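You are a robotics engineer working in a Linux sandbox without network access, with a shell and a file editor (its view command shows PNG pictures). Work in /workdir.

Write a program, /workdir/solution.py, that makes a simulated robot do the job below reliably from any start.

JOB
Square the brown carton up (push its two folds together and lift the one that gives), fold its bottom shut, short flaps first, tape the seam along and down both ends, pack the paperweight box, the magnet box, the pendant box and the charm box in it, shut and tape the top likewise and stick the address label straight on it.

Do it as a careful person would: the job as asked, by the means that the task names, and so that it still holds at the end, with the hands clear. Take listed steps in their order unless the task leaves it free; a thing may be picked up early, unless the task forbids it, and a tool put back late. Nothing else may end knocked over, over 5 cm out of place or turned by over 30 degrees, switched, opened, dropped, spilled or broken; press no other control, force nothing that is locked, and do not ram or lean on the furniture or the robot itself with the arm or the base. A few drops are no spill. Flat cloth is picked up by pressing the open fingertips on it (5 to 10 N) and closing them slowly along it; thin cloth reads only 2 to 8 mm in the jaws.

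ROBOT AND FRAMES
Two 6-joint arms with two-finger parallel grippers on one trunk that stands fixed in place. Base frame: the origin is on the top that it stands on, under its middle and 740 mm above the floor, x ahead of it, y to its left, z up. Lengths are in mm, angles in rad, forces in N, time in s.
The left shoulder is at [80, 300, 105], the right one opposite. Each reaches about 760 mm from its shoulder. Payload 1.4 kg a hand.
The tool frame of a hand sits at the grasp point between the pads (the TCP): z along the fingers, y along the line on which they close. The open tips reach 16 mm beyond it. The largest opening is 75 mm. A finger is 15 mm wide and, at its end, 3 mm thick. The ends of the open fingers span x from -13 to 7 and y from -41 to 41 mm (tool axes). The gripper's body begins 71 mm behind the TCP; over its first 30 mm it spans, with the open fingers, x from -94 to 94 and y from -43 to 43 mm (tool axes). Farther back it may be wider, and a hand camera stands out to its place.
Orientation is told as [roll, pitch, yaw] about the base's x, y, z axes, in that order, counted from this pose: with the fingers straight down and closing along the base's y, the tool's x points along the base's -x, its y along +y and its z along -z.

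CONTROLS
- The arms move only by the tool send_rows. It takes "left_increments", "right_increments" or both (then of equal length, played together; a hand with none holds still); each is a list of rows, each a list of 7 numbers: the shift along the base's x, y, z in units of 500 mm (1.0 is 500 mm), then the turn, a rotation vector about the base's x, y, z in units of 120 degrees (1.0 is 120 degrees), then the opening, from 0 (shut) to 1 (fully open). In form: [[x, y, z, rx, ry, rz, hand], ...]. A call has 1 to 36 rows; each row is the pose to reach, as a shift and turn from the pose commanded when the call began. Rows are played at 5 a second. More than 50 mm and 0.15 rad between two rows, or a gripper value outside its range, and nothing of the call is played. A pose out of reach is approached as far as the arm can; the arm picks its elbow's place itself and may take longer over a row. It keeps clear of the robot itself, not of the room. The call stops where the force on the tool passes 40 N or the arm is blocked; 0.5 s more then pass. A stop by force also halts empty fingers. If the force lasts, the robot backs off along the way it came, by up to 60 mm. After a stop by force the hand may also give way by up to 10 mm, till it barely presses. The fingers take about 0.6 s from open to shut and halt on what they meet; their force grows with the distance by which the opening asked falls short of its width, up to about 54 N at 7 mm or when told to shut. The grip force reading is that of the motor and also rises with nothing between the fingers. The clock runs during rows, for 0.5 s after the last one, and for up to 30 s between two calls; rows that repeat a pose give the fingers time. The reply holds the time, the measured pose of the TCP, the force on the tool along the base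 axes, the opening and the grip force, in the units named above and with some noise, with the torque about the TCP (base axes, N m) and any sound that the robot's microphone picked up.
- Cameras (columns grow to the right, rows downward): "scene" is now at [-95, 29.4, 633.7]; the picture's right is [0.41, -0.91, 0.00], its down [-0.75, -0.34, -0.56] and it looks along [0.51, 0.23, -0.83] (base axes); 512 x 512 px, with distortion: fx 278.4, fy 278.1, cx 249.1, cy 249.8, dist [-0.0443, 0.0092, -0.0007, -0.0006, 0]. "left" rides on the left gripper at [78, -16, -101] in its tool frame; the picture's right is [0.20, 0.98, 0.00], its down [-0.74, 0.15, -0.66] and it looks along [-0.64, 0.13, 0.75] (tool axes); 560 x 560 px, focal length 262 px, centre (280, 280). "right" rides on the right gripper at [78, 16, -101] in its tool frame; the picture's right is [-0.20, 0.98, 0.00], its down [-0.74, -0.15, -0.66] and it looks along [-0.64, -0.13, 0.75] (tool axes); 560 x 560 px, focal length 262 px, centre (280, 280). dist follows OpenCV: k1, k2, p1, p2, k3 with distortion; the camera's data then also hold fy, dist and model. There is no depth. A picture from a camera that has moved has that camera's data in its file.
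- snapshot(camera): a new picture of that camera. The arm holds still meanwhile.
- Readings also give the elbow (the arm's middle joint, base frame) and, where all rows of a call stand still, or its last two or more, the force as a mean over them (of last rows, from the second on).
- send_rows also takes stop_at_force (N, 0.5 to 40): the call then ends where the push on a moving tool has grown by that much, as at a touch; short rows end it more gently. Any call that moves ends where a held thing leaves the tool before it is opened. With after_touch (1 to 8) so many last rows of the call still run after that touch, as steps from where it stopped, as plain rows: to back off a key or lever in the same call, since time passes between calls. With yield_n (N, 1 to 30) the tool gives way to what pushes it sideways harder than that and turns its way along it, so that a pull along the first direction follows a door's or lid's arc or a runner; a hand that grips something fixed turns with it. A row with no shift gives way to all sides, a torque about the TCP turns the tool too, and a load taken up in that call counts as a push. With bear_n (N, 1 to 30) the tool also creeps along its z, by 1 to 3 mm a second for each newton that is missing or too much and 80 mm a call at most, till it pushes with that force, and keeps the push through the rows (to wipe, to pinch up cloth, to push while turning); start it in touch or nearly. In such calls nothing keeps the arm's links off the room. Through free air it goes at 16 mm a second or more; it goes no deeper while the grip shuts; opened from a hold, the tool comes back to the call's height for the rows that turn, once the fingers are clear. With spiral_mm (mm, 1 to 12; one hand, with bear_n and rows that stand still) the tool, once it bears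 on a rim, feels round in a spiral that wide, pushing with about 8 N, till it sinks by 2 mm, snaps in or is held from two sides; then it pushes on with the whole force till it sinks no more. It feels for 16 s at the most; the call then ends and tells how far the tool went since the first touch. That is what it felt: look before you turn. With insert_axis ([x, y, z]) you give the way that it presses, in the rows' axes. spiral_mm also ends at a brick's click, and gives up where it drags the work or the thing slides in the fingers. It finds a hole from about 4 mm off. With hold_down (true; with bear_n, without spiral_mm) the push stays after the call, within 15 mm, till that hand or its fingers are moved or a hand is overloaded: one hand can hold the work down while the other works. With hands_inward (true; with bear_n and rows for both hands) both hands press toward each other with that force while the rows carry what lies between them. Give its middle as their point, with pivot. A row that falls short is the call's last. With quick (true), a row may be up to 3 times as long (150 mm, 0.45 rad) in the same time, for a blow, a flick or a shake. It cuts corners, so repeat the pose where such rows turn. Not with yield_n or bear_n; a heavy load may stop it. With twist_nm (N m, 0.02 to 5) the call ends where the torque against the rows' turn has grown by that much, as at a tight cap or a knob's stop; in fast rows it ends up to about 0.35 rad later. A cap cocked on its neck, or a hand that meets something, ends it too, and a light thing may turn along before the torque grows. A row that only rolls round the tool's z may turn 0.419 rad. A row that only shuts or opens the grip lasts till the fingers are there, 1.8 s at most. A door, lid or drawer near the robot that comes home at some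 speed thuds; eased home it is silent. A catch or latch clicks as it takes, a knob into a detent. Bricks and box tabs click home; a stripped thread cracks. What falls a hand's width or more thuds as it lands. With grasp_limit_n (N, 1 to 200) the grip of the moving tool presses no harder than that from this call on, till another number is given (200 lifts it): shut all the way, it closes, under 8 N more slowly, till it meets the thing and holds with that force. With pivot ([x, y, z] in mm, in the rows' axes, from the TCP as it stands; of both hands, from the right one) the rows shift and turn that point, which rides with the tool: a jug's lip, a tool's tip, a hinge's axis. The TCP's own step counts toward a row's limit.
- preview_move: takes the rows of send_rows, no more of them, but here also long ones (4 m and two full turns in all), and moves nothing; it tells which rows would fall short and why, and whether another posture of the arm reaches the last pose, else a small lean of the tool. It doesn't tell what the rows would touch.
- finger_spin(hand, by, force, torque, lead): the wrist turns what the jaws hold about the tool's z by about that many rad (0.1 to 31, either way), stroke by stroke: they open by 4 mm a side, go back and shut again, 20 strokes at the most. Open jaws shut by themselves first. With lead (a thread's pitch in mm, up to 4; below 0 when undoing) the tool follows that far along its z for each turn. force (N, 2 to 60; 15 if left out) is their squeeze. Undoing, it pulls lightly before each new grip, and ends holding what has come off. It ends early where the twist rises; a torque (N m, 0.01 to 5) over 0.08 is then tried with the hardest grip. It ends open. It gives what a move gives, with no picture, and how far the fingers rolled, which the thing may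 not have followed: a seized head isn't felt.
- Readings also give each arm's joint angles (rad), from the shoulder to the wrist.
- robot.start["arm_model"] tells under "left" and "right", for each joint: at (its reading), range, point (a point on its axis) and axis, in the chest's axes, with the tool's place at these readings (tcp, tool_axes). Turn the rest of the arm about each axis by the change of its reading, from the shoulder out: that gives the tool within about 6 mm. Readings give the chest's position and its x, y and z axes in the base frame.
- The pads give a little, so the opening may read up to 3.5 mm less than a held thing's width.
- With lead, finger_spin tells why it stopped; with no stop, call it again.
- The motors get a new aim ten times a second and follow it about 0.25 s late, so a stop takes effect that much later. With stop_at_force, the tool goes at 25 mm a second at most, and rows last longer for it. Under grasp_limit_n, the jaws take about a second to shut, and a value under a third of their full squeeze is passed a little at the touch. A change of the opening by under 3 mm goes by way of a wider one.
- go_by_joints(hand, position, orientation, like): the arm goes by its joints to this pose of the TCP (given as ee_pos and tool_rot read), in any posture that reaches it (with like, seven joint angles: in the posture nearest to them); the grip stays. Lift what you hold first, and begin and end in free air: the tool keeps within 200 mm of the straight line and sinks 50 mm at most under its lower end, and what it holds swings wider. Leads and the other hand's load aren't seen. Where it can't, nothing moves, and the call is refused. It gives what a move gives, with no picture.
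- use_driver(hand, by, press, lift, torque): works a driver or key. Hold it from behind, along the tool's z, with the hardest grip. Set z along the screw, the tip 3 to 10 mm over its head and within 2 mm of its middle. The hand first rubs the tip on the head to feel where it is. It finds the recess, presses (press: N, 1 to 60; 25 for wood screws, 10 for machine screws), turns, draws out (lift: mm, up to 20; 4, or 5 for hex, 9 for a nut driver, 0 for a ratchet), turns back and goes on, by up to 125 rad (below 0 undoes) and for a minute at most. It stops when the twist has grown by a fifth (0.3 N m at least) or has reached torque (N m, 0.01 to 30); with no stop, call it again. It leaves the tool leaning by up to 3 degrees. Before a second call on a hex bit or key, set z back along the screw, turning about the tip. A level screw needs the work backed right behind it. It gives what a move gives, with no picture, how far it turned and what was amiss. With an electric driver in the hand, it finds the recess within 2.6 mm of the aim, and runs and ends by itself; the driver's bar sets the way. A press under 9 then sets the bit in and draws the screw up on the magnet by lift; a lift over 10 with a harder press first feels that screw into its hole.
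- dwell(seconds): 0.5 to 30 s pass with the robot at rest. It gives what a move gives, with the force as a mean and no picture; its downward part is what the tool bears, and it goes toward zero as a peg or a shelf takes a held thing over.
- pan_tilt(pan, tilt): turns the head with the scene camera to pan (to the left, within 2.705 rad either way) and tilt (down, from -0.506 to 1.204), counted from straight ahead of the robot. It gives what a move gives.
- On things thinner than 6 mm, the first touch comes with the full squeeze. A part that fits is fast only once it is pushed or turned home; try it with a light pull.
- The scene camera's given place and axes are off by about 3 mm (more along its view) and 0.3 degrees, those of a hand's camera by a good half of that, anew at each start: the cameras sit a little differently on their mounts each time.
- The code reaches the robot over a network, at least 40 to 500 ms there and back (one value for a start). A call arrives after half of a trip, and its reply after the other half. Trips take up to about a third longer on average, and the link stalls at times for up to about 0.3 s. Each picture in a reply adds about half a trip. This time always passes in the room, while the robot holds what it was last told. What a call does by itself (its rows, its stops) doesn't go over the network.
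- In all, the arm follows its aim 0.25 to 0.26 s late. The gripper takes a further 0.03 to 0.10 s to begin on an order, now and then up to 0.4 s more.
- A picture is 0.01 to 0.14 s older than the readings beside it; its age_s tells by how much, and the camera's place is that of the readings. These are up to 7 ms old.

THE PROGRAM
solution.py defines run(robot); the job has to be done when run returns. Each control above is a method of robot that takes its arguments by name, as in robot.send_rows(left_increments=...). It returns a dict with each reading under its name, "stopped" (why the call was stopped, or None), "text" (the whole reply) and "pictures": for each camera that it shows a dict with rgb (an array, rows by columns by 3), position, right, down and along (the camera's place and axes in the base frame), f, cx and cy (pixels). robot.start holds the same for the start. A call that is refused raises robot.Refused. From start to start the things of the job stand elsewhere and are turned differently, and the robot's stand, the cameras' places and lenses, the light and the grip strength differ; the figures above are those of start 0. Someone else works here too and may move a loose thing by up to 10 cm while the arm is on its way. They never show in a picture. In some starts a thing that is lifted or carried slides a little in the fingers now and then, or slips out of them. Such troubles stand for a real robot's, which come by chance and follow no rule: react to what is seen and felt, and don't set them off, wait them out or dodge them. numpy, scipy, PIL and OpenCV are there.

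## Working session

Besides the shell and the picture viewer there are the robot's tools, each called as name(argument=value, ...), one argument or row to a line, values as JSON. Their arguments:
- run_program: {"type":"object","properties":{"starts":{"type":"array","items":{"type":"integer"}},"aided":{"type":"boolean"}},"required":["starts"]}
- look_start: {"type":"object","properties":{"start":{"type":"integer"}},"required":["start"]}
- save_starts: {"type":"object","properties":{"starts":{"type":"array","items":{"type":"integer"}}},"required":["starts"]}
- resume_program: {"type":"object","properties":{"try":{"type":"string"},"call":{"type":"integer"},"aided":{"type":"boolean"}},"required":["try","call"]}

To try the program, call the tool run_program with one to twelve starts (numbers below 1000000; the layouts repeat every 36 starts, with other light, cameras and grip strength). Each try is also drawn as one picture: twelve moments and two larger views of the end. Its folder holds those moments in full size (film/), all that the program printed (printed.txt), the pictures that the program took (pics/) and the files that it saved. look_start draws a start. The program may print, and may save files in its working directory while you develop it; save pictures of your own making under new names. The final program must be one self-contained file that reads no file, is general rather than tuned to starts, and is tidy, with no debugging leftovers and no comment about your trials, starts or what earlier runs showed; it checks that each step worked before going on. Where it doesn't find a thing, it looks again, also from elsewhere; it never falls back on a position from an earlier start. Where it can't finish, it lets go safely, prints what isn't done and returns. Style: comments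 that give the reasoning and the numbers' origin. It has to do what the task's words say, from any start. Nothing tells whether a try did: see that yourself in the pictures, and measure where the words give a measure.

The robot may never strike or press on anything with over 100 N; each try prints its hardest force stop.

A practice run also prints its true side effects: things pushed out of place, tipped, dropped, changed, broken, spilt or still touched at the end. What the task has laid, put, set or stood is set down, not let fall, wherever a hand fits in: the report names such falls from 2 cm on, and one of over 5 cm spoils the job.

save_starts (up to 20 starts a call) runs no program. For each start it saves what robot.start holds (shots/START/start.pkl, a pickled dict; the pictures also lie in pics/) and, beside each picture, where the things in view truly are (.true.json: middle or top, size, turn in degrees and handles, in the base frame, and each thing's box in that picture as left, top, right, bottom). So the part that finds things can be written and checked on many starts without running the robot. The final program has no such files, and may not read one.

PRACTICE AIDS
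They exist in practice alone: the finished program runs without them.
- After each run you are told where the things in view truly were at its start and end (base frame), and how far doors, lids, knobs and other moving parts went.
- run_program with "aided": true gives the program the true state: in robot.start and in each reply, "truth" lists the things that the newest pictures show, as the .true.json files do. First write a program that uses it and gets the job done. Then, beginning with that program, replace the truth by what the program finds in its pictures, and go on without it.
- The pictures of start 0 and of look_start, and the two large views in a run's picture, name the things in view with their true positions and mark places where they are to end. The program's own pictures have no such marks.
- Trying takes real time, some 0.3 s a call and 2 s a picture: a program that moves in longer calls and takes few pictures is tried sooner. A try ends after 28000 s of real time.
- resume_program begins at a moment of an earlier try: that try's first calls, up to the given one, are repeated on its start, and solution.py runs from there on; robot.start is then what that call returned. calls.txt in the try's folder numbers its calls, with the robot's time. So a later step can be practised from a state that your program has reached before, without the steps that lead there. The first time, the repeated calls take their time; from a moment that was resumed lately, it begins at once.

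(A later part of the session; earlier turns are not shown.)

```bash
cd /workdir && cat dev/drv.py dev/ck.py dev/ed.py dev/sm.sh dev/lg.sh dev/build.py dev/plan.py dev/v.py; cat solution.py
```

```text
"""driver for the full program in the simulator: logs moves and looks against the truth, writes checkpoints"""
from hx import *
import dv
def where(): return '.'.join([f'{x.name}:{x.lineno}' for x in traceback.extract_stack() if '/src/' in x.filename and 'a_core' not in x.filename and 'g_run' not in x.filename][-1:])
def true_carton(T):
    ths=[T[k]['now'] if k!='back wall' else 180-T[k]['now'] for k in('left wall','right wall','back wall') if k in T]
    if not ths: return 'no truth'
    th=ths[0]*DEG; s=71.5*vec(-np.cos(th),np.sin(th),0); M=[];P=[]
    PARTS={'brown carton':('centre',-s),'back wall':('centre',s),'left wall':('centre',101.5*X),'right wall':('centre',-101.5*X)}
    for e,z in(('top',UP),('bottom',-UP)):
        PARTS.update({f'front {e} flap':('pivot',-s+50*z),f'back {e} flap':('pivot',s+50*z),f'left {e} flap':('pivot',101.5*X+47*z),f'right {e} flap':('pivot',-101.5*X+47*z)})
    for k,(key,m) in PARTS.items():
        if k in T: M.append(m); P.append(T[k][key])
    if len(M)<3: return 'no truth'
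    M=np.array(M,float);P=np.array(P,float)
    R=Rotation.align_vectors(P-P.mean(0),M-M.mean(0))[0].as_matrix(); C=P.mean(0)-R@M.mean(0)
    return f'{C.round()} a={angle_of(R[:,0])/DEG:.0f} ez={np.round(R[:,2]*100)} th={th/DEG:.0f} '+' '.join(''.join(x[0] for x in k.split()[:2])+f"={t['now']:.0f}" for k,t in sorted(T.items()) if 'flap' in k and abs(t['now'])>2)
TRUE={'gun':'red tape gun','label':'address label','board':'goods board'}
def truth_of(b,name):
    T=b.arms.robot.fresh
    if name=='carton': return true_carton(T)
    t=T.get(TRUE.get(name,name)); return t and f"{t['centre']} {t['yaw']} tilt {t['tilt']}"
def failure():
    e=sys.exc_info()[1]; return ' '.join(f'{x.name}:{x.lineno}' for x in traceback.extract_tb(e.__traceback__) if '/src/' in x.filename)+f' {type(e).__name__}: {e}'+('' if isinstance(e,Trouble) else traceback.format_exc()[-600:])
def fmt(p): return f'{p[:2].round()} {(p[2:]/DEG).round() if len(p)!=4 or p[3]<4 else (p[2]/DEG).round()}'
LABEL_LOOKS=False; BENCH=[]; done=set()
def inspect_far(b):
    top,a,e,n=b.box(); target=top+103*e-25*UP; rng=np.random.default_rng(3)
    V=[((v[1].p-target)@e/norm(v[1].p-target),h,v[1]) for h in HANDS for v in b.eyes.viewpoints(h,target,40,rng)]
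    c,h,aim=max(V,key=lambda v:v[0])
    try:
        b.arms.travel(**{h:aim}); b.eyes.look(h); print('   FARLOOK',b.arms.robot.n,h,round(c,2)); b.arms.travel(**PARK); b.look('scene',top); print('   NEARLOOK',b.arms.robot.n)
    except Trouble as t: print('   FARLOOK failed',t)
def instrument():
    record(); move=Arms.move; see=Bench.see; match=Bench.match
    def m(s,left=None,right=None,**k):
        n0=len(s.sounds); move(s,left,right,**k); out=[]
        for h,w in zip(HANDS,(left,right)):
            if w is not None:
                a=s.aim[h]; p=s.point(h,a.at); out.append(f'{h[0].upper()} {p.round()} off{(p-a.p).round()} {norm(turn_of(s.axes(h)@a.R.T))/DEG:.0f}d F{s.force(h).round()} g{s.gap(h):.0f}'.replace('.','').replace('  ',' ').replace('[ ','['))
        if not any(x.name=='tour' for x in traceback.extract_stack()): print(f'{s.robot.n} {s.reply["time"]:.0f}s',where(),*out)
        if LABEL_LOOKS and where().startswith('stick_label') and (s.aim['left'].gap<20) and s.aim['left'].p[2]>120 and s.aim['left'].p[1]<380:
            key=where()
            if key not in done:
                done.add(key); b=BENCH[0]; b.look('scene',s.aim['left'].p); b.eyes.look('left'); print('   LABEL',s.robot.n,truth_of(b,'label'),s.robot.fresh.get('address label',{}).get('foot_top_z'))
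    def mt(s,name,pictures,guess,trust=0):
        r=match(s,name,pictures,guess,trust); s.last_overlap=r[1]
        if trust: print(f'{s.arms.robot.n} CONFIRM',name,fmt(r[0]),f'ov {r[1]:.2f} was',fmt(guess))
        return r
    def se(s,name,*c):
        r=see(s,name,*c); print(f'{s.arms.robot.n} SEE',where(),name,fmt(r),f'ov {s.last_overlap:.2f} | true',truth_of(s,name)); return r
    play=Arms.play; relax=Arms.relax
    def pl(s,rows,**k): s.dbg=(dict(s.sent),rows); play(s,rows,**k); s.dbg=None
    def rl(s):
        if getattr(s,'dbg',None):
            sent,rows=s.dbg; s.dbg=None
            for h,r in rows.items():
                print('   STOP',h,'from',(sent[h]/DEG).round(),'to',(r[-1][0]/DEG).round(),len(r),'rows; now',(s.joints(h)/DEG).round(),'read',(np.array(s.reply[h+'_joint angles'])/DEG).round(),'F',s.force(h),'T',s.reply[h+'_torque'])
                print('     clear',dict(zip(['table','behind','fixed','self','column']+list(s.blocks),s.clearances(h,s.joints(h),s.fixed_balls(h)).round().tolist())))
        relax(s)
    Arms.move=m; Bench.see=se; Bench.match=mt; Arms.play=pl; Arms.relax=rl
def save(b,i):
    b.arms.call('dwell',seconds=.5); r=b.arms.robot; b.arms.robot=None; rep=b.arms.reply; b.arms.reply={k:v for k,v in rep.items() if k not in('pictures','truth')}
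    pickle.dump((b,i,r.n,r.T,dict(BASE)),open(f'ck_{rep["time"]:.1f}.pkl','wb')); b.arms.robot=r
    print('CHECKPOINT before step',i,STEPS[i][0] if i<len(STEPS) else 'end','call',r.n,'t',rep['time'],'cpu',round(time.process_time()))
def upgrade(b):
    """old checkpoints lack newer attributes"""
    if not hasattr(b.arms,'chance'): b.arms.chance=np.random.default_rng(0)
    if not hasattr(b,'tries'): b.tries=0
    if not hasattr(b,'label_side'): b.label_side=None
def load(robot):
    t=robot.start['time']; C=[]
    for f in sorted(glob.glob('/workdir/runs/*/ck_*.pkl'),reverse=True):
        try: tt=float(os.path.basename(f)[3:-4])
        except ValueError: continue
        if abs(tt-t)<1.5:
            c=pickle.load(open(f,'rb')); C.append((abs(tt-t)+sum(norm(vec(*c[0].arms.reply[h+'_ee_pos'])-robot.start[h+'_ee_pos']) for h in HANDS),f,c))
    d,f,(b,i,n,T,base)=min(C,key=lambda c:round(c[0],1)); print('resumed',f,d); BASE.update(base)
    b.arms.robot=Spy(robot,n,T); upgrade(b)
    return b,i
def drive(robot,upto=99,retry=False,extra=None):
    sys.stdout=open('log.txt','w',buffering=1); instrument()
    b,first=load(robot) if robot.start['time']>1 else (Bench(Spy(robot)),0)
    BENCH.append(b)
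    try:
        if extra: return extra(b)
        if retry:
            def wrapped(i,f):
                def g(b):
                    if i>first and i not in seen: save(b,i)
                    seen.add(i); print('==== STEP',i,STEPS[i][0])
                    try: f(b)
                    except Exception: print('FAILED',failure()); raise
                    if i==0:
                        for k,p in b.pose.items(): b.arms.robot.fresh=b.arms.robot.T; print('  ',k,fmt(p),'|',truth_of(b,k))
                    if f is stick_label: b.look('scene',b.box()[0]); print('   LABELEND',b.arms.robot.n,truth_of(b,'label'),'|',true_carton(b.arms.robot.fresh))
                return g
            seen=set(); work(b,[(n,wrapped(i,f)) for i,(n,f) in list(enumerate(STEPS))[first:upto]])
        else:
            for i in range(first,min(upto,len(STEPS))):
                print('==== STEP',i,STEPS[i][0]); STEPS[i][1](b)
                if i==0:
                    for k,p in b.pose.items(): b.arms.robot.fresh=b.arms.robot.T; print('  ',k,fmt(p),'|',truth_of(b,k))
                save(b,i+1)
    except Exception:
        print('FAILED',failure())
    for c in ('scene','left','right'):
        b.eyes.look(c)
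        if c=='scene': print('END',true_carton(b.arms.robot.fresh))
import sys; sys.path.insert(0,'/workdir/dev')
from drv import *
import dv
def ckp(run,start,step):
    for f in glob.glob(f'/workdir/runs/{run:03d}_start{start}/ck_*.pkl'):
        c=pickle.load(open(f,'rb'))
        if c[1]==step: BASE.update(c[4]); upgrade(c[0]); return c[0]
"""tiny exact-replace helper: from ed import *; R(file, old, new)"""
import glob
def R(f,old,new,n=1):
    p=glob.glob(f'/workdir/src/{f}*.py')[0] if len(f)==1 else f; s=open(p).read()
    assert s.count(old)==n,(f,s.count(old),old); open(p,'w').write(s.replace(old,new))
#!/bin/bash
# sm.sh RUN : one summary per start
for d in $(ls -d /workdir/runs/$(printf %03d $1)_start* | sort -t t -k3 -n); do echo "## $(basename $d) $(grep CHECKPOINT $d/log.txt | awk '{printf "%s:%s ",$4,$(NF-4)}')"; grep -E "FAILED|^END|>>" $d/log.txt | grep -v -E "heard: (rip|snap)" | cut -c1-${W:-220}; done
#!/bin/bash
# lg.sh RUN START [FROMSTEP] [TOSTEP] : log section
f=$(ls -d /workdir/runs/$(printf %03d $1)_start$2)/log.txt
awk -v a=${3:-0} -v b=${4:-99} '/^==== STEP/{s=$3} s>=a&&s<=b' $f | cut -c1-${W:-200}
"""build.py [dev]: writes solution.py, either the single file or the dev stub"""
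import glob,sys
if len(sys.argv)>1:
    text="import sys; sys.path.insert(0,'/workdir/dev')\nfrom drv import *\ndef run(robot): drive(robot,retry=True)\n"
else:
    text=''.join(l for f in sorted(glob.glob('/workdir/src/[a-z]_*.py')) for l in open(f) if '#DEV' not in l)
    compile(text,'solution.py','exec')
open('/workdir/solution.py','w').write(text); print(len(text.split('\n')),'lines')
"""planning mock: perfect tracking, things are where they are thought to be; reports clearances per step"""
import sys; sys.path.insert(0,'/workdir/dev')
import dv; from dv import *
import json
def layout(s):
    T={}
    for f in sorted(glob.glob(f'/workdir/shots/{s}/pics/*.true.json'))+sorted(glob.glob(f'/workdir/shots/{s+36}/pics/*.true.json')):
        J=json.load(open(f)); J=J if isinstance(J,list) else J['things']
        for t in J: T.setdefault(t['name'].replace('brown carton ',''),t)
    for d in glob.glob(f'/workdir/runs/080_start{s}'):
        with open(d+'/looks.pkl','rb') as fh:
            try:
                while True: A=pickle.load(fh)['all']
            except EOFError: pass
        for k,t in A.items(): T.setdefault(k,t)
    P={}; g=lambda k,d=0: vec(*T[k]['centre'][:2],T[k]['yaw']*DEG+d)
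    t=T['inside']; a=t['yaw']*DEG; P['carton']=np.r_[(vec(*t['top'][:2],0)-45.5*heading(a-np.pi/2)+70*heading(a))[:2],a]
    P['gun']=g('red tape gun'); P['label']=g('address label',-np.pi/2)
    for n in GOODS: P[n]=g(n)
    P['board']=g('goods board') if 'goods board' in T else np.mean([P[n] for n in GOODS],0)
    y=P['gun'][1]; table=(max(395,5*int((P['gun'][0]+200)/5)),)+((-365,920) if y>300 else (-770,520) if y>50 else (-925,375))
    return P,table
class Fake:
    class Refused(Exception): pass
    def __init__(s,n):
        s.start=pickle.load(open(f'/workdir/shots/{n}/start.pkl','rb')); s.r={k:v for k,v in s.start.items() if k not in('pictures',)}; s.r['time']=0; s.n=0
        s.pose={h:(vec(*s.r[h+'_ee_pos']),Rotation.from_euler('xyz',s.r[h+'_tool_rot']).as_matrix()@POINTING_DOWN) for h in HANDS}
    def send_rows(s,**k):
        for h in HANDS:
            if h+'_increments' in k:
                r=np.array(k[h+'_increments'][-1]); p,R=s.pose[h]; p,R=s.pose[h]=p+500*r[:3],turn(r[3:6]*120*DEG)@R
                s.r[h+'_ee_pos']=list(p); s.r[h+'_tool_rot']=Rotation.from_matrix(R@POINTING_DOWN).as_euler('xyz'); s.r[h+'_gripper_width']=max(75*r[6],2); n=len(k[h+'_increments'])
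        s.r['time']+=n/5+.8; s.n+=1; return dict(s.r,text='heard: rip' ,stopped=None)
def mock(n,verbose=False,upto=99):
    dv.STIFFNESS[:]=1e12; b=Bench(Fake(n)); P,b.table=layout(n); worst={}
    def chk(c,what):
        if not c and ('slide' in what or 'into place' in what or 'no room' in what): raise Trouble(what)
    dv.check=chk; dv.gun_slip=lambda b:np.zeros(4); b.see=lambda name,*c,**k:b.pose[name]; b.confirm=lambda *a,**k:None; dv.inspect_tape=lambda b:b.arms.travel(**PARK); b.look=lambda *a:None; dv.fit=lambda p,c,s,g,*a,**k:(g,1)
    for k,p in P.items(): b.note(k,p)
    play=b.arms.play
    def spy(rows,**kw):
        A=b.arms; fn=[f.name for f in traceback.extract_stack() if '/src/' in f.filename and 'a_core' not in f.filename]; tr=any(f.name=='travel' for f in traceback.extract_stack())
        names=['table','behind','fixed','self','column']+list(A.blocks); N=len(next(iter(rows.values())))
        for i in list(range(N-1,-1,-2)):
            for h in rows:
                o=HANDS[h=='left']; q,g=rows[h][i]; fx=np.vstack([MAST_BALLS,A.balls(o,*(rows[o][i] if o in rows else (A.sent[o],)))])
                c=dict(zip(names,A.clearances(h,q,fx,g))); c['limit']=200*min((q-LOW).min(),(HIGH-q).min()); B=A.balls(h,q,g)
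                c['table']=(B[len(A.held[h])+10:-3,2]-B[len(A.held[h])+10:-3,3]).min()
                for k,v in c.items():
                    if not tr and (k=='carton' or (k in GOODS+('board',) and fn[-1] in('drag','pick_up','pack_one')) or (k=='gun' and 'gun' in ''.join(fn)) or (k=='label' and fn[-1]=='take_label')): continue
                    key=(fn[-1]+'*'*tr,h[0],k[:5]); worst[key]=min(worst.get(key,99),v)
        play(rows,**kw)
    b.arms.play=spy; b.arms.travel(**PARK) if 0 else None
    b.arms.move(**{h:b.arms.aim[h].but(50*UP) for h in HANDS}) if 0 else None
    b.arms.play=play; b.arms.move(**PARK,by_joints=True); b.arms.play=spy; out=[]; t0=time.process_time()
    for i,(name,f) in enumerate(STEPS[1:upto],1):
        worst.clear(); err=''
        try: f(b)
        except Trouble as e: err=' !!'+[x.name for x in traceback.extract_tb(e.__traceback__) if 'a_core' not in x.filename][-1]+': '+str(e)
        bad=' '.join(f'{k[0]}.{k[1]}.{k[2]}={v:.0f}' for k,v in worst.items() if v<LIM)
        if verbose: print(i,f.__name__,round(b.arms.reply['time']),b.arms.robot.n,round(time.process_time()-t0),b.pose['carton'][:2].round(),bad,err)
        elif bad or err: out.append(f'[{i}] {bad}{err}')
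        if err: break
    if not verbose: print(n,*out,flush=True)
    return b
LIM=float(os.environ.get('LIM',8))
if __name__=='__main__':
    S=[int(x) for x in sys.argv[1:]]
    for n in S: mock(n,len(S)==1,int(os.environ.get('UPTO',99)))
"""v.py RUN START call[,call..] [crop] : pictures of those calls with the fitted/true outlines"""
import sys; sys.path.insert(0,'/workdir/dev')
from drv import *
def get(run,start,calls):
    d=f'/workdir/runs/{int(run):03d}_start{start}'; L=looks(d,lambda m:m['n'] in calls); return L
def crop(p,parts,im,z,pad=25):
    u=p.pixels(np.vstack(parts))*z; a=np.maximum(u.min(0)-pad*z,0).astype(int); b=(u.max(0)+pad*z).astype(int); s=max(b-a); return im[a[1]:a[1]+s,a[0]:a[0]+s].copy()
if __name__=='__main__':
    run,start,calls=sys.argv[1:4]; L=get(run,start,[int(c) for c in calls.split(',')])
    ims=[p.rgb if p.camera!='scene' or len(sys.argv)>4 else p.rgb[90:400,95:405].copy() for p in L]
    sheet(ims,cols=3,size=500,names=[f'{p.n} {p.camera}' for p in L])
import sys; sys.path.insert(0,'/workdir/dev')
from drv import *
def run(robot): drive(robot,retry=True)
```

```bash
cd /workdir && grep -h -i "blocked" runs/09[0-4]_start*/log.txt runs/09[0-4]_start*/printed.txt 2>/dev/null | cut -c1-260 | head -20; cat dev/hx.py dev/dv.py | head -120
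```

```text
  >> 194 stopped in row 20 (left hand): the arm was blocked; the commanded pose is now the measured one
FAILED tape:221 roll_tape:135 travel:460 move:301 play:338 Trouble: a move ended early (stopped in row 20 (left hand): the arm was blocked; the commanded pose is now the measured one)
While taping the bottom: a move ended early (stopped in row 20 (left hand): the arm was blocked; the commanded pose is now the measured one).
  >> 491 heard: rip | stopped in row 3 (left hand): the arm was blocked; the commanded pose is now the measured one
FAILED tape:221 roll_tape:153 move:301 play:338 Trouble: a move ended early (stopped in row 3 (left hand): the arm was blocked; the commanded pose is now the measured one)
While taping the top: a move ended early (stopped in row 3 (left hand): the arm was blocked; the commanded pose is now the measured one).
  >> 564 stopped in row 4 (left hand): the arm was blocked; the commanded pose is now the measured one
FAILED tape:221 roll_tape:135 travel:460 move:301 play:338 Trouble: a move ended early (stopped in row 4 (left hand): the arm was blocked; the commanded pose is now the measured one)
While taping the top: a move ended early (stopped in row 4 (left hand): the arm was blocked; the commanded pose is now the measured one).
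  >> 612 stopped in row 7 (left hand): the arm was blocked; the commanded pose is now the measured one
FAILED tape:221 roll_tape:135 travel:460 move:301 play:338 Trouble: a move ended early (stopped in row 7 (left hand): the arm was blocked; the commanded pose is now the measured one)
While taping the top: a move ended early (stopped in row 7 (left hand): the arm was blocked; the commanded pose is now the measured one).
  >> 660 stopped in row 5 (left hand): the arm was blocked; the commanded pose is now the measured one
FAILED tape:221 roll_tape:135 travel:460 move:301 play:338 Trouble: a move ended early (stopped in row 5 (left hand): the arm was blocked; the commanded pose is now the measured one)
While taping the top: a move ended early (stopped in row 5 (left hand): the arm was blocked; the commanded pose is now the measured one).
  >> 710 stopped in row 5 (left hand): the arm was blocked; the commanded pose is now the measured one
FAILED tape:221 roll_tape:135 travel:460 move:301 play:338 Trouble: a move ended early (stopped in row 5 (left hand): the arm was blocked; the commanded pose is now the measured one)
While taping the top: a move ended early (stopped in row 5 (left hand): the arm was blocked; the commanded pose is now the measured one).
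  >> 563 stopped in row 8 (left hand): the arm was blocked; the commanded pose is now the measured one
FAILED tape:221 roll_tape:135 travel:460 move:301 play:338 Trouble: a move ended early (stopped in row 8 (left hand): the arm was blocked; the commanded pose is now the measured one)
"""harness for the full program: records pictures with truth, checkpoints"""
from dv import *
import dv
from PIL import Image
def record():
    look=Eyes.look
    def f(self,camera):
        p=look(self,camera); r=self.arms.robot
        d={k:v for k,v in p.__dict__.items() if k!='log'}; d.update(truth=dict(r.fresh),all=dict(r.T),n=r.n,tag=[x.name for x in traceback.extract_stack()[:-1] if '/src/' in x.filename],tool={h:chain(h,self.arms.joints(h))[:2] for h in HANDS})
        pickle.dump(d,open('looks.pkl','ab')); return p
    Eyes.look=f
def rundirs(run): return sorted(glob.glob(f'/workdir/runs/{int(run):03d}_*'),key=lambda d:int(d.split('start')[-1]))
def looks(d,sel=None):
    out=[]; F=[f for f in sorted(glob.glob(d+'/pics/*.png'),key=lambda f:int(os.path.basename(f).split('_')[0])) if not os.path.basename(f).startswith('000')]
    with open(d+'/looks.pkl','rb') as fh:
        for i,f in enumerate(F):
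            try: m=pickle.load(fh)
            except EOFError: break
            assert m['camera'] in f,(f,m['camera'])
            if sel and not sel(m): continue
            p=Picture.__new__(Picture); p.__dict__.update(m); p.file=f; p.i=i; p.rgb=np.array(Image.open(f).convert('RGB'))
            p.log=np.log(cv2.GaussianBlur(p.rgb.astype(np.float32),(0,0),.6)+4); out.append(p)
    return out
def outline(p,parts,col=(0,255,0),im=None,z=1):
    im=cv2.resize(p.rgb,None,fx=z,fy=z,interpolation=cv2.INTER_CUBIC) if im is None else im
    for part in parts: cv2.polylines(im,[cv2.convexHull(((p.pixels(part)*z-.5)*16).astype(np.int32))],True,col,1,cv2.LINE_AA,4)
    return im
def sheet(ims,cols=4,size=400,out='/workdir/pics/m.png',names=None):
    ims=[cv2.resize(a,(size,int(size*a.shape[0]/a.shape[1])),interpolation=cv2.INTER_AREA if a.shape[1]>size else cv2.INTER_CUBIC) for a in ims]; h=max(a.shape[0] for a in ims); cols=min(cols,len(ims))
    S=np.zeros((h*((len(ims)+cols-1)//cols),size*cols,3),np.uint8)
    for i,a in enumerate(ims):
        if names: cv2.putText(a,str(names[i]),(3,14),0,.5,(255,0,255),1)
        S[i//cols*h:i//cols*h+a.shape[0],i%cols*size:i%cols*size+size]=a
    Image.fromarray(S).save(out)
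"""dev harness: loads src/*.py into this namespace; checkpoints, truth"""
import glob,pickle,sys,os,time,traceback
for _f in sorted(glob.glob('/workdir/src/[a-z]_*.py')): exec(compile(open(_f).read(),_f,'exec'),globals())
np.set_printoptions(precision=1,suppress=True,linewidth=220)
class Spy:
    def __init__(s,robot,n=0,T=None):
        s._r=robot; s.start=robot.start; s.Refused=robot.Refused; s.n=n; s.T=T or {}; s.fresh={}; s.note(robot.start)
    def note(s,r):
        if r.get('pictures') or r is s.start:
            s.fresh={t['name'].replace('brown carton ',''):t for t in r.get('truth',[]) or []}; s.T.update(s.fresh)
    def __getattr__(s,name):
        def f(**kw):
            r=getattr(s._r,name)(**kw); s.n+=1; s.note(r)
            ex=[l for l in r['text'].split('\n') if l and not l.startswith(('time','left_','right_','chest','head pan','left joints','right joints','stops so')) and 'changed by as much' not in l and name!='snapshot']
            if ex: print('  >>',s.n,' | '.join(ex)[:300])
            return r
        return f
def begin(robot,cls,resume=None):
    sys.stdout=open('log.txt','w',buffering=1)
    if resume:
        d=glob.glob(f'/workdir/runs/{int(resume[0]):03d}_*')[0]
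        st=pickle.load(open(f'{d}/ck_{resume[1]}.pkl','rb'))
        spy=Spy(robot,st.pop('_n'),st.pop('_T')); b=cls.__new__(cls); b.__dict__.update(dict(offset={h:np.zeros(6) for h in HANDS},held=dict.fromkeys(HANDS,np.zeros((0,4))),blocks={},shift={h:np.zeros(3) for h in HANDS})); b.__dict__.update(st); b.robot=spy; BASE.update({h:NOMINAL_BASE[h]+b.shift[h] for h in HANDS})
    else: b=cls(Spy(robot))
    return b
def ck(b,name):
    d={k:v for k,v in b.__dict__.items() if k!='robot' and not callable(v)}; d['_n']=b.robot.n; d['_T']=b.robot.T
    pickle.dump(d,open(f'ck_{name}.pkl','wb')); print('CHECKPOINT',name,'call',b.robot.n,'t',b.reply['time'])
def show(b,*hs,tag=''):
    for h in hs or HANDS:
        a=b.aim[h]; p=b.point(h,a.at)
        print(f' [{b.robot.n}] {tag} {h[0]} at',p,'off',p-a.p,turn_of(b.axes(h)@a.R.T)/DEG,'F',b.force(h),'gap',b.gap(h))
def snap(b,cam='scene'): return b.robot.snapshot(camera=cam)['pictures'][cam]
def angles(b,tag='',cam='scene'):
    snap(b,cam); T=b.robot.fresh
    c=T.get('brown carton',{})
    print('   ANG',tag,' '.join(''.join(x[0] for x in k.split()[:2])+f"={t['now']:.0f}" for k,t in sorted(T.items()) if 'now' in t),'| front',c.get('centre'),c.get('yaw'),c.get('tilt'),'inside',T.get('inside',{}).get('top'),T.get('inside',{}).get('yaw'))
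def tr(b,*names,cam='scene'):
    if cam: snap(b,cam)
    for k,t in b.robot.fresh.items():
        if any(n in k for n in names): print('   ',k,{a:v for a,v in t.items() if a not in('name','box','size','moves','shut_open')})
def guard(f):
    def g(robot):
        try: f(robot)
        except Exception: traceback.print_exc(file=sys.stdout)
    return g
def fixcam(c,h,off,q=None):
    """hand picture's camera corrected by joint offsets (tool pose recovered from the camera's own data)"""
    s=1 if h=='left' else -1
    M=np.column_stack([unit(vec(s*.2,.98,0)),unit(vec(-.74,s*.15,-.66)),unit(vec(-.64,s*.13,.75))]); M=Rotation.from_matrix(M).as_matrix()
    A=np.column_stack([c['right'],c['down'],c['along']]); R=A@M.T; o=vec(78,-16*s,-101); p=np.array(c['position'])-R@o
    q=joints_for(h,p,R)[0]; p2,R2=chain(h,q+off)[:2]; A2=R2@M
    return dict(c,position=p2+R2@o,right=A2[:,0],down=A2[:,1],along=A2[:,2])
```

```bash
cd /workdir && grep -l -i "blocked" runs/09[0-4]_start*/log.txt; for f in $(grep -l -i "blocked" runs/092_start*/log.txt); do echo "## $f"; grep -i -B3 -A4 ">> .*blocked" $f | cut -c1-170 | head -24; done; cut -c1-200 runs/094_start*/log.txt | head -60
```

```text
runs/092_start284/log.txt
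runs/092_start3/log.txt
runs/093_start3/log.txt
runs/094_start3/log.txt
## runs/092_start284/log.txt
191 322s hold_shut:107 R [350 -46 166] off[-8 -6 -8] 3d F[-2 -0 14] g52
192 SEE hold_shut:110 carton [300. -59.] [17. 90. 90. 90. -2.] ov 0.98 | true [299. -58. 121.] a=-163 ez=[  -0.   -0. -100.] th=88 bb=90 fb=90 ft=2 lb=92
193 326s roll_tape:135 L [328 383 340] off[0 1 -3] 1d F[-2 2 -8] g22
  >> 194 stopped in row 20 (left hand): the arm was blocked; the commanded pose is now the measured one
FAILED tape:221 roll_tape:135 travel:460 move:301 play:338 Trouble: a move ended early (stopped in row 20 (left hand): the arm was blocked; the commanded pose is now the 
While taping the bottom: a move ended early (stopped in row 20 (left hand): the arm was blocked; the commanded pose is now the measured one).
197 334s  L [62 -52 477] off[0 0 0] 0d F[-1 1 -6] g22
198 335s  R [360 -30 189] off[1 1 3] 1d F[-1 -1 2] g52
--
489 860s roll_tape:140 L [190 -65 48] off[6 1 2] 2d F[-7 -3 -5] g22 R [344 -34 97] off[-12 -7 -7] 3d F[-1 1 14] g52
  >> 490 heard: snap, rip
490 862s roll_tape:143 L [191 -62 90] off[1 3 -8] 1d F[-8 -1 -7] g22
  >> 491 heard: rip | stopped in row 3 (left hand): the arm was blocked; the commanded pose is now the measured one
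FAILED tape:221 roll_tape:153 move:301 play:338 Trouble: a move ended early (stopped in row 3 (left hand): the arm was blocked; the commanded pose is now the measured one
While taping the top: a move ended early (stopped in row 3 (left hand): the arm was blocked; the commanded pose is now the measured one).
494 867s  L [156 -93 286] off[0 0 0] 0d F[0 1 -3] g22
495 868s  R [349 -25 105] off[-0 0 0] 0d F[0 1 0] g52
## runs/092_start3/log.txt
561 864s roll_tape:135 L [329 95 339] off[1 -0 0] 1d F[3 -1 1] g22
562 866s roll_tape:135 L [230 53 266] off[4 -4 4] 2d F[0 -2 -1] g22
563 868s roll_tape:135 L [157 -30 436] off[5 3 5] 1d F[1 0 -5] g22
  >> 564 stopped in row 4 (left hand): the arm was blocked; the commanded pose is now the measured one
FAILED tape:221 roll_tape:135 travel:460 move:301 play:338 Trouble: a move ended early (stopped in row 4 (left hand): the arm was blocked; the commanded pose is now the m
While taping the top: a move ended early (stopped in row 4 (left hand): the arm was blocked; the commanded pose is now the measured one).
567 873s  L [104 -68 289] off[0 -0 2] 0d F[-1 -2 -3] g22
568 874s  R [355  4 120] off[2 2 4] 1d F[-0 -1 1] g52
--
609 SEE hold_shut:110 carton [296. -16.] [11. 90. 90. 90. -2.] ov 0.97 | true [296. -18.  52.] a=10 ez=[   0.    0. -100.] th=87 bb=90 fb=90 rb=91
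610 930s roll_tape:135 L [360 108 357] off[3 -1 -0] 1d F[2 -1 -2] g22
611 932s roll_tape:135 L [297 45 365] off[1 -3 1] 0d F[1 -2 -0] g22
  >> 612 stopped in row 7 (left hand): the arm was blocked; the commanded pose is now the measured one
FAILED tape:221 roll_tape:135 travel:460 move:301 play:338 Trouble: a move ended early (stopped in row 7 (left hand): the arm was blocked; the commanded pose is now the m
While taping the top: a move ended early (stopped in row 7 (left hand): the arm was blocked; the commanded pose is now the measured one).
615 937s  L [106 -64 291] off[1 0 0] 0d F[0 -0 -5] g22
616 938s  R [356  2 118] off[1 1 4] 1d F[-1 -1 2] g52
--
657 SEE hold_shut:110 carton [299. -14.] [11. 90. 90. 90. -3.] ov 0.97 | true [299. -16.  52.] a=11 ez=[   0.    0. -100.] th=87 bb=90 fb=90 rb=91
658 995s roll_tape:135 L [333 183 344] off[2 -0 0] 1d F[1 -2 -1] g22
659 998s roll_tape:135 L [233 -9 326] off[4 4 -2] 1d F[-0 -0 -4] g22
  >> 660 stopped in row 5 (left hand): the arm was blocked; the commanded pose is now the measured one
FAILED tape:221 roll_tape:135 travel:460 move:301 play:338 Trouble: a move ended early (stopped in row 5 (left hand): the arm was blocked; the commanded pose is now the m
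While taping the top: a move ended early (stopped in row 5 (left hand): the arm was blocked; the commanded pose is now the measured one).
resumed /workdir/runs/092_start3/ck_834.6.pkl 0.5766114533138653
542 837s  L [334 419 228] off[4 -1 -2] 1d F[-2 -2 -4] g0
543 840s  R [332 -419 228] off[2 1 -2] 1d F[2 -1 3] g0
544 842s pick_up:12 L [291 489 112] off[-1 -2 -0] 0d F[-1 -1 -1] g60
547 SEE pick_up:13 gun [296. 474.] [200.] ov 0.92 | true [296.0, 469.0, 29.0] -159.0 tilt 0
548 844s pick_up:16 L [322 503 84] off[-5 -2 -3] 0d F[-3 -2 -2] g60
549 845s pick_up:17 L [327 506 67] off[-0 2 5] 1d F[-2 -0 1] g60
550 846s pick_up:17 L [328 504 66] off[0 1 4] 0d F[-1 0 1] g60
551 848s pick_up:18 L [328 504 18] off[1 1 6] 1d F[2 1 2] g60
552 848s pick_up:21 L [327 503 12] off[0 0 5] 0d F[0 0 2] g60
553 851s pick_up:22 L [327 504 11] off[1 1 5] 1d F[-1 2 4] g22
554 852s take_gun:48 L [327 506 115] off[-1 1 -7] 0d F[2 0 -6] g22
555 856s  L [327 164 192] off[2 2 -2] 1d F[4 -1 -3] g22
556 857s  L [221 103 217] off[1 -0 2] 0d F[2 -2 0] g22
557 859s  L [228 49 289] off[1 2 3] 1d F[0 1 -4] g22
back 12 0 ok err [ -1.   7. -17.] 18 rot 3.9 q [ 0.1  0.4  0.9  2.7 -1.   1.1] F [-0.1  0.1 -4.3]
lift 8 0 ok err [  8. -12. -41.] 43 rot 8.6 q [0.8 1.8 0.6 6.4 0.6 0.8] F [-0.5 -0.2 -5.2]
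  >> 560 stopped in row 3 (left hand): the arm was blocked; the commanded pose is now the measured one
   STOP left from [-68. -35. 111.  -5.  15. -15.] to [-68. -35. 111.  -5.  15. -15.] 3 rows; now [-67. -33. 112.   7.  16. -14.] read [ 67. -34.   0. 112.   3.  74.  17.] F [-0.1  0.2 -2.1] T [0.01, -
     clear {'table': 158.0, 'behind': 147.0, 'fixed': 99.0, 'self': 235.0, 'column': 51.0, 'label': 69.0, 'board': 397.0, 'carton': 59.0}
hold 1 2 STOP in row 3 (left hand): 
back 12 0 ok err [ -4.   7. -23.] 24 rot 4.9 q [-0.6  0.4  1.7  2.7 -1.2  1.7] F [ 0.1 -0.9 -6. ]
  >> 564 stopped in row 11 (left hand): the arm was blocked; the commanded pose is now the measured one
   STOP left from [-49. -31. 109.  43.  12. -23.] to [-68. -35. 111.  -5.  15. -15.] 11 rows; now [-68. -33. 113.   6.  15. -14.] read [ 68. -34.   0. 112.   3.  74.  17.] F [ 0.7  0.4 -2.6] T [0.04, 
     clear {'table': 157.0, 'behind': 146.0, 'fixed': 96.0, 'self': 234.0, 'column': 48.0, 'label': 69.0, 'board': 399.0, 'carton': 62.0}
lift 8 3 STOP in row 11 (left hand):
  >> 567 stopped in row 3 (left hand): the arm was blocked; the commanded pose is now the measured one
   STOP left from [-68. -34. 111.   0.  15. -14.] to [-68. -35. 111.  -5.  15. -15.] 3 rows; now [-68. -33. 113.   6.  15. -13.] read [ 68. -34.   0. 113.   2.  74.  16.] F [-0.1  0.3 -2.3] T [0.0, -0
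     clear {'table': 157.0, 'behind': 148.0, 'fixed': 96.0, 'self': 232.0, 'column': 51.0, 'label': 69.0, 'board': 395.0, 'carton': 56.0}
hold 1 2 STOP in row 3 (left hand): 
back 12 0 ok err [ -4.   9. -23.] 25 rot 4.9 q [-0.   0.1  1.8  2.9 -0.5  2. ] F [-0.6 -0.1 -5.8]
  >> 571 stopped in row 14 (left hand): the arm was blocked; the commanded pose is now the measured one
   STOP left from [-49. -31. 109.  43.  12. -23.] to [-68. -35. 111.  -5.  15. -15.] 14 rows; now [-68. -34. 113.   7.  15. -14.] read [ 68. -34.   0. 112.   3.  75.  17.] F [ 0.3  1.3 -2.5] T [-0.02,
     clear {'table': 157.0, 'behind': 147.0, 'fixed': 95.0, 'self': 233.0, 'column': 48.0, 'label': 69.0, 'board': 398.0, 'carton': 60.0}
lift 14 0 STOP in row 14 (left hand):
  >> 574 stopped in row 3 (left hand): the arm was blocked; the commanded pose is now the measured one
   STOP left from [-68. -35. 111.   1.  15. -14.] to [-68. -35. 111.  -5.  15. -15.] 3 rows; now [-68. -33. 114.   6.  15. -12.] read [ 68. -34.   0. 113.   3.  75.  16.] F [ 0.3  0.4 -2.8] T [-0.03, 
     clear {'table': 157.0, 'behind': 147.0, 'fixed': 96.0, 'self': 231.0, 'column': 50.0, 'label': 69.0, 'board': 396.0, 'carton': 53.0}
hold 1 2 STOP in row 3 (left hand): 
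back 12 0 ok err [ -3.   7. -24.] 25 rot 4.9 q [-0.5  0.4  2.   2.4 -1.2  1.7] F [-1.1  0.2 -7.6]
  >> 578 stopped in row 25 (left hand): the arm was blocked; the commanded pose is now the measured one
   STOP left from [-49. -31. 109.  43.  12. -23.] to [-68. -35. 111.  -5.  15. -15.] 25 rows; now [-67. -33. 113.   7.  15. -14.] read [ 68. -34.   0. 112.   3.  74.  17.] F [ 0.8 -0.1 -2.5] T [0.03, 
     clear {'table': 157.0, 'behind': 146.0, 'fixed': 97.0, 'self': 233.0, 'column': 49.0, 'label': 69.0, 'board': 398.0, 'carton': 59.0}
lift 25 0 STOP in row 25 (left hand):
  >> 581 stopped in row 3 (left hand): the arm was blocked; the commanded pose is now the measured one
   STOP left from [-67. -34. 111.   1.  15. -14.] to [-68. -35. 111.  -5.  15. -15.] 3 rows; now [-67. -33. 113.   6.  15. -13.] read [ 68. -34.   0. 113.   3.  74.  16.] F [ 0.   1.  -2.6] T [0.04, -
     clear {'table': 157.0, 'behind': 147.0, 'fixed': 98.0, 'self': 232.0, 'column': 52.0, 'label': 69.0, 'board': 395.0, 'carton': 53.0}
hold 1 2 STOP in row 3 (left hand): 
back 12 0 ok err [ -2.   7. -21.] 22 rot 4.8 q [ 0.   0.8  1.2  2.7 -0.6  1.8] F [-1.1  0.6 -6.8]
  >> 585 stopped in row 28 (left hand): the arm was blocked; the commanded pose is now the measured one
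   STOP left from [-49. -31. 109.  43.  12. -23.] to [-68. -35. 111.  -5.  15. -15.] 28 rows; now [-67. -33. 113.   7.  16. -14.] read [ 67. -34.   0. 112.   3.  74.  17.] F [ 0.1  0.3 -2.8] T [0.03, 
     clear {'table': 157.0, 'behind': 147.0, 'fixed': 97.0, 'self': 232.0, 'column': 51.0, 'label': 69.0, 'board': 396.0, 'carton': 56.0}
lift 25 3 STOP in row 28 (left hand):
  >> 588 stopped in row 3 (left hand): the arm was blocked; the commanded pose is now the measured one
   STOP left from [-67. -34. 111.   1.  15. -14.] to [-68. -35. 111.  -5.  15. -15.] 3 rows; now [-68. -33. 113.   7.  15. -13.] read [ 69. -34.   0. 113.   3.  75.  16.] F [ 0.7  0.5 -3.1] T [0.01, -
     clear {'table': 157.0, 'behind': 148.0, 'fixed': 94.0, 'self': 231.0, 'column': 49.0, 'label': 69.0, 'board': 397.0, 'carton': 58.0}
hold 1 2 STOP in row 3 (left hand): 
higher 12 0 ok err [  7. -31. -43.] 53 rot 9.3 q [-0.2  1.2  2.1  6.1  1.7  1.1] F [ 0.5 -0.9 -6.5]
lower 8 0 ok err [  3. -12. -41.] 43 rot 7.7 q [0.  1.  2.  4.8 0.8 0.6] F [ 0.8  1.1 -7.4]
hold 1 2 ok err [  3. -11. -41.] 43 rot 7.7 q [0.  1.  2.  4.8 0.8 0.8] F [ 0.8 -0.9 -5.5]
```

```bash
cd /workdir && ls runs/094_start3/ | head -20; cat runs/094_start3/solution.py 2>/dev/null; cut -c1-200 runs/094_start*/log.txt | tail -n +60 | grep -v clear; sed -n '/^488 /,/^496 /p' runs/092_start284/log.txt | cut -c1-200
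```

```text
calls.txt
film
film.png
log.txt
looks.pkl
pics
printed.txt
solution.py
import sys; sys.path.insert(0,'/workdir/dev')
from drv import *
def ex(b):
    A=b.arms; A.travel(**PARK); take_gun(b)
    def go(q,n,rest=0,tag=''):
        q=vec(*q)*DEG; q0=A.sent['left']; rows=[(q0+(q-q0)*(k+1)/n,0) for k in range(n)]; rows+=rows[-1:]*rest
        try:
            A.play({'left':rows}); p,R=chain('left',q)[:2]; p1,R1=chain('left',A.joints('left'))[:2]
            print(tag,n,rest,'ok err',(p1-p).round(),round(norm(p1-p)),'rot',round(norm(turn_of(R1@R.T))/DEG,1),'q',((A.joints('left')-q)/DEG).round(1),'F',A.force('left'))
        except Trouble as t: print(tag,n,rest,'STOP',str(t)[28:50])
    qa=[-49,-31,109,43,12,-23]; qb=[-68,-35,111,-5,15,-15]
    A.travel(left=Aim(*chain('left',vec(*qa)*DEG)[:2],0,at=0*X))
    for n,rest in((8,0),(8,3),(14,0),(25,0),(25,3)):
        go(qa,12,tag='back'); go(qb,n,rest,'lift')
        go(qb,1,2,'hold')
    qc=[-68,-35,111,-35,15,-15]
    for n in (8,14):
        go(qc,12,tag='higher'); go(qb,n,0,'lower'); go(qb,1,2,'hold')
    qd=[-68,-25,121,-25,15,-15]
    for n in (4,8,14):
        go(qd,12,tag='below'); go(qb,n,0,'arm lift'); go(qb,1,2,'hold')
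def run(robot): drive(robot,extra=ex)
hold 1 2 ok err [  3. -11. -41.] 43 rot 7.7 q [0.  1.  2.  4.8 0.8 0.8] F [ 0.8 -0.9 -5.5]
higher 12 0 ok err [  7. -27. -39.] 48 rot 8.8 q [0.  0.9 1.7 6.2 1.6 0.8] F [-1.1  1.6 -6.7]
lower 14 0 ok err [  3. -11. -40.] 41 rot 7.5 q [0.2 1.1 1.8 4.7 1.1 0.4] F [ 0.3 -0.3 -2.9]
hold 1 2 ok err [  4. -11. -39.] 41 rot 7.5 q [0.3 1.  1.8 4.8 0.9 0.4] F [ 0.1 -1.  -2.9]
below 12 0 ok err [  1.  -5. -39.] 39 rot 7.7 q [0.2 0.6 1.1 6.1 1.  0.5] F [-0.3  2.  -3.3]
arm lift 4 0 ok err [  7. -13. -43.] 46 rot 7.7 q [0.5 1.3 2.3 4.2 0.8 0.9] F [-1.2 -2.  -4.7]
hold 1 2 ok err [  7. -13. -43.] 45 rot 7.6 q [0.5 1.3 2.3 4.3 0.8 0.9] F [-0.5 -0.8 -5.3]
  >> 600 stopped in row 12 (left hand): the arm was blocked; the commanded pose is now the measured one
   STOP left from [-68. -35. 111.  -5.  15. -15.] to [-68. -25. 121. -25.  15. -15.] 12 rows; now [-68. -24. 123. -13.  16. -14.] read [ 68. -25.   0. 122. -17.  74.  17.] F [ 0.6  0.3 -2.3] T [-0.01,
below 12 0 STOP in row 12 (left hand):
arm lift 8 0 ok err [  6. -15. -46.] 48 rot 8.1 q [0.2 1.6 2.3 4.4 0.7 1.3] F [-0.4 -0.8 -5.1]
hold 1 2 ok err [  6. -15. -46.] 48 rot 8.1 q [0.1 1.6 2.3 4.5 0.5 1.3] F [-0.7 -1.3 -5.2]
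  >> 605 stopped in row 12 (left hand): the arm was blocked; the commanded pose is now the measured one
   STOP left from [-68. -35. 111.  -5.  15. -15.] to [-68. -25. 121. -25.  15. -15.] 12 rows; now [-67. -23. 122. -13.  17. -14.] read [ 68. -24.   0. 122. -17.  73.  17.] F [ 0.5 -0.5 -2.3] T [-0.06,
below 12 0 STOP in row 12 (left hand):
  >> 608 stopped in row 14 (left hand): the arm was blocked; the commanded pose is now the measured one
   STOP left from [-67. -25. 121. -19.  16. -14.] to [-68. -35. 111.  -5.  15. -15.] 14 rows; now [-68. -33. 114.   5.  16. -13.] read [ 68. -34.   0. 114.   1.  74.  17.] F [ 0.6  0.3 -1.6] T [0.0, -
arm lift 14 0 STOP in row 14 (left hand):
  >> 611 stopped in row 3 (left hand): the arm was blocked; the commanded pose is now the measured one
   STOP left from [-68. -34. 113.  -1.  16. -14.] to [-68. -35. 111.  -5.  15. -15.] 3 rows; now [-68. -34. 115.   6.  16. -13.] read [ 68. -35.   0. 114.   2.  74.  16.] F [ 0.1 -0.4 -2. ] T [0.01, -
hold 1 2 STOP in row 3 (left hand): 
488 857s roll_tape:137 L [160 -73 47] off[2 -2 8] 1d F[-1 1 -1] g22
  >> 489 heard: rip
489 860s roll_tape:140 L [190 -65 48] off[6 1 2] 2d F[-7 -3 -5] g22 R [344 -34 97] off[-12 -7 -7] 3d F[-1 1 14] g52
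  >> 490 heard: snap, rip
490 862s roll_tape:143 L [191 -62 90] off[1 3 -8] 1d F[-8 -1 -7] g22
  >> 491 heard: rip | stopped in row 3 (left hand): the arm was blocked; the commanded pose is now the measured one
FAILED tape:221 roll_tape:153 move:301 play:338 Trouble: a move ended early (stopped in row 3 (left hand): the arm was blocked; the commanded pose is now the measured one)
While taping the top: a move ended early (stopped in row 3 (left hand): the arm was blocked; the commanded pose is now the measured one).
494 867s  L [156 -93 286] off[0 0 0] 0d F[0 1 -3] g22
495 868s  R [349 -25 105] off[-0 0 0] 0d F[0 1 0] g52
496 870s  L [147 -62 306] off[1 -2 9] 1d F[2 -2 -2] g22
```

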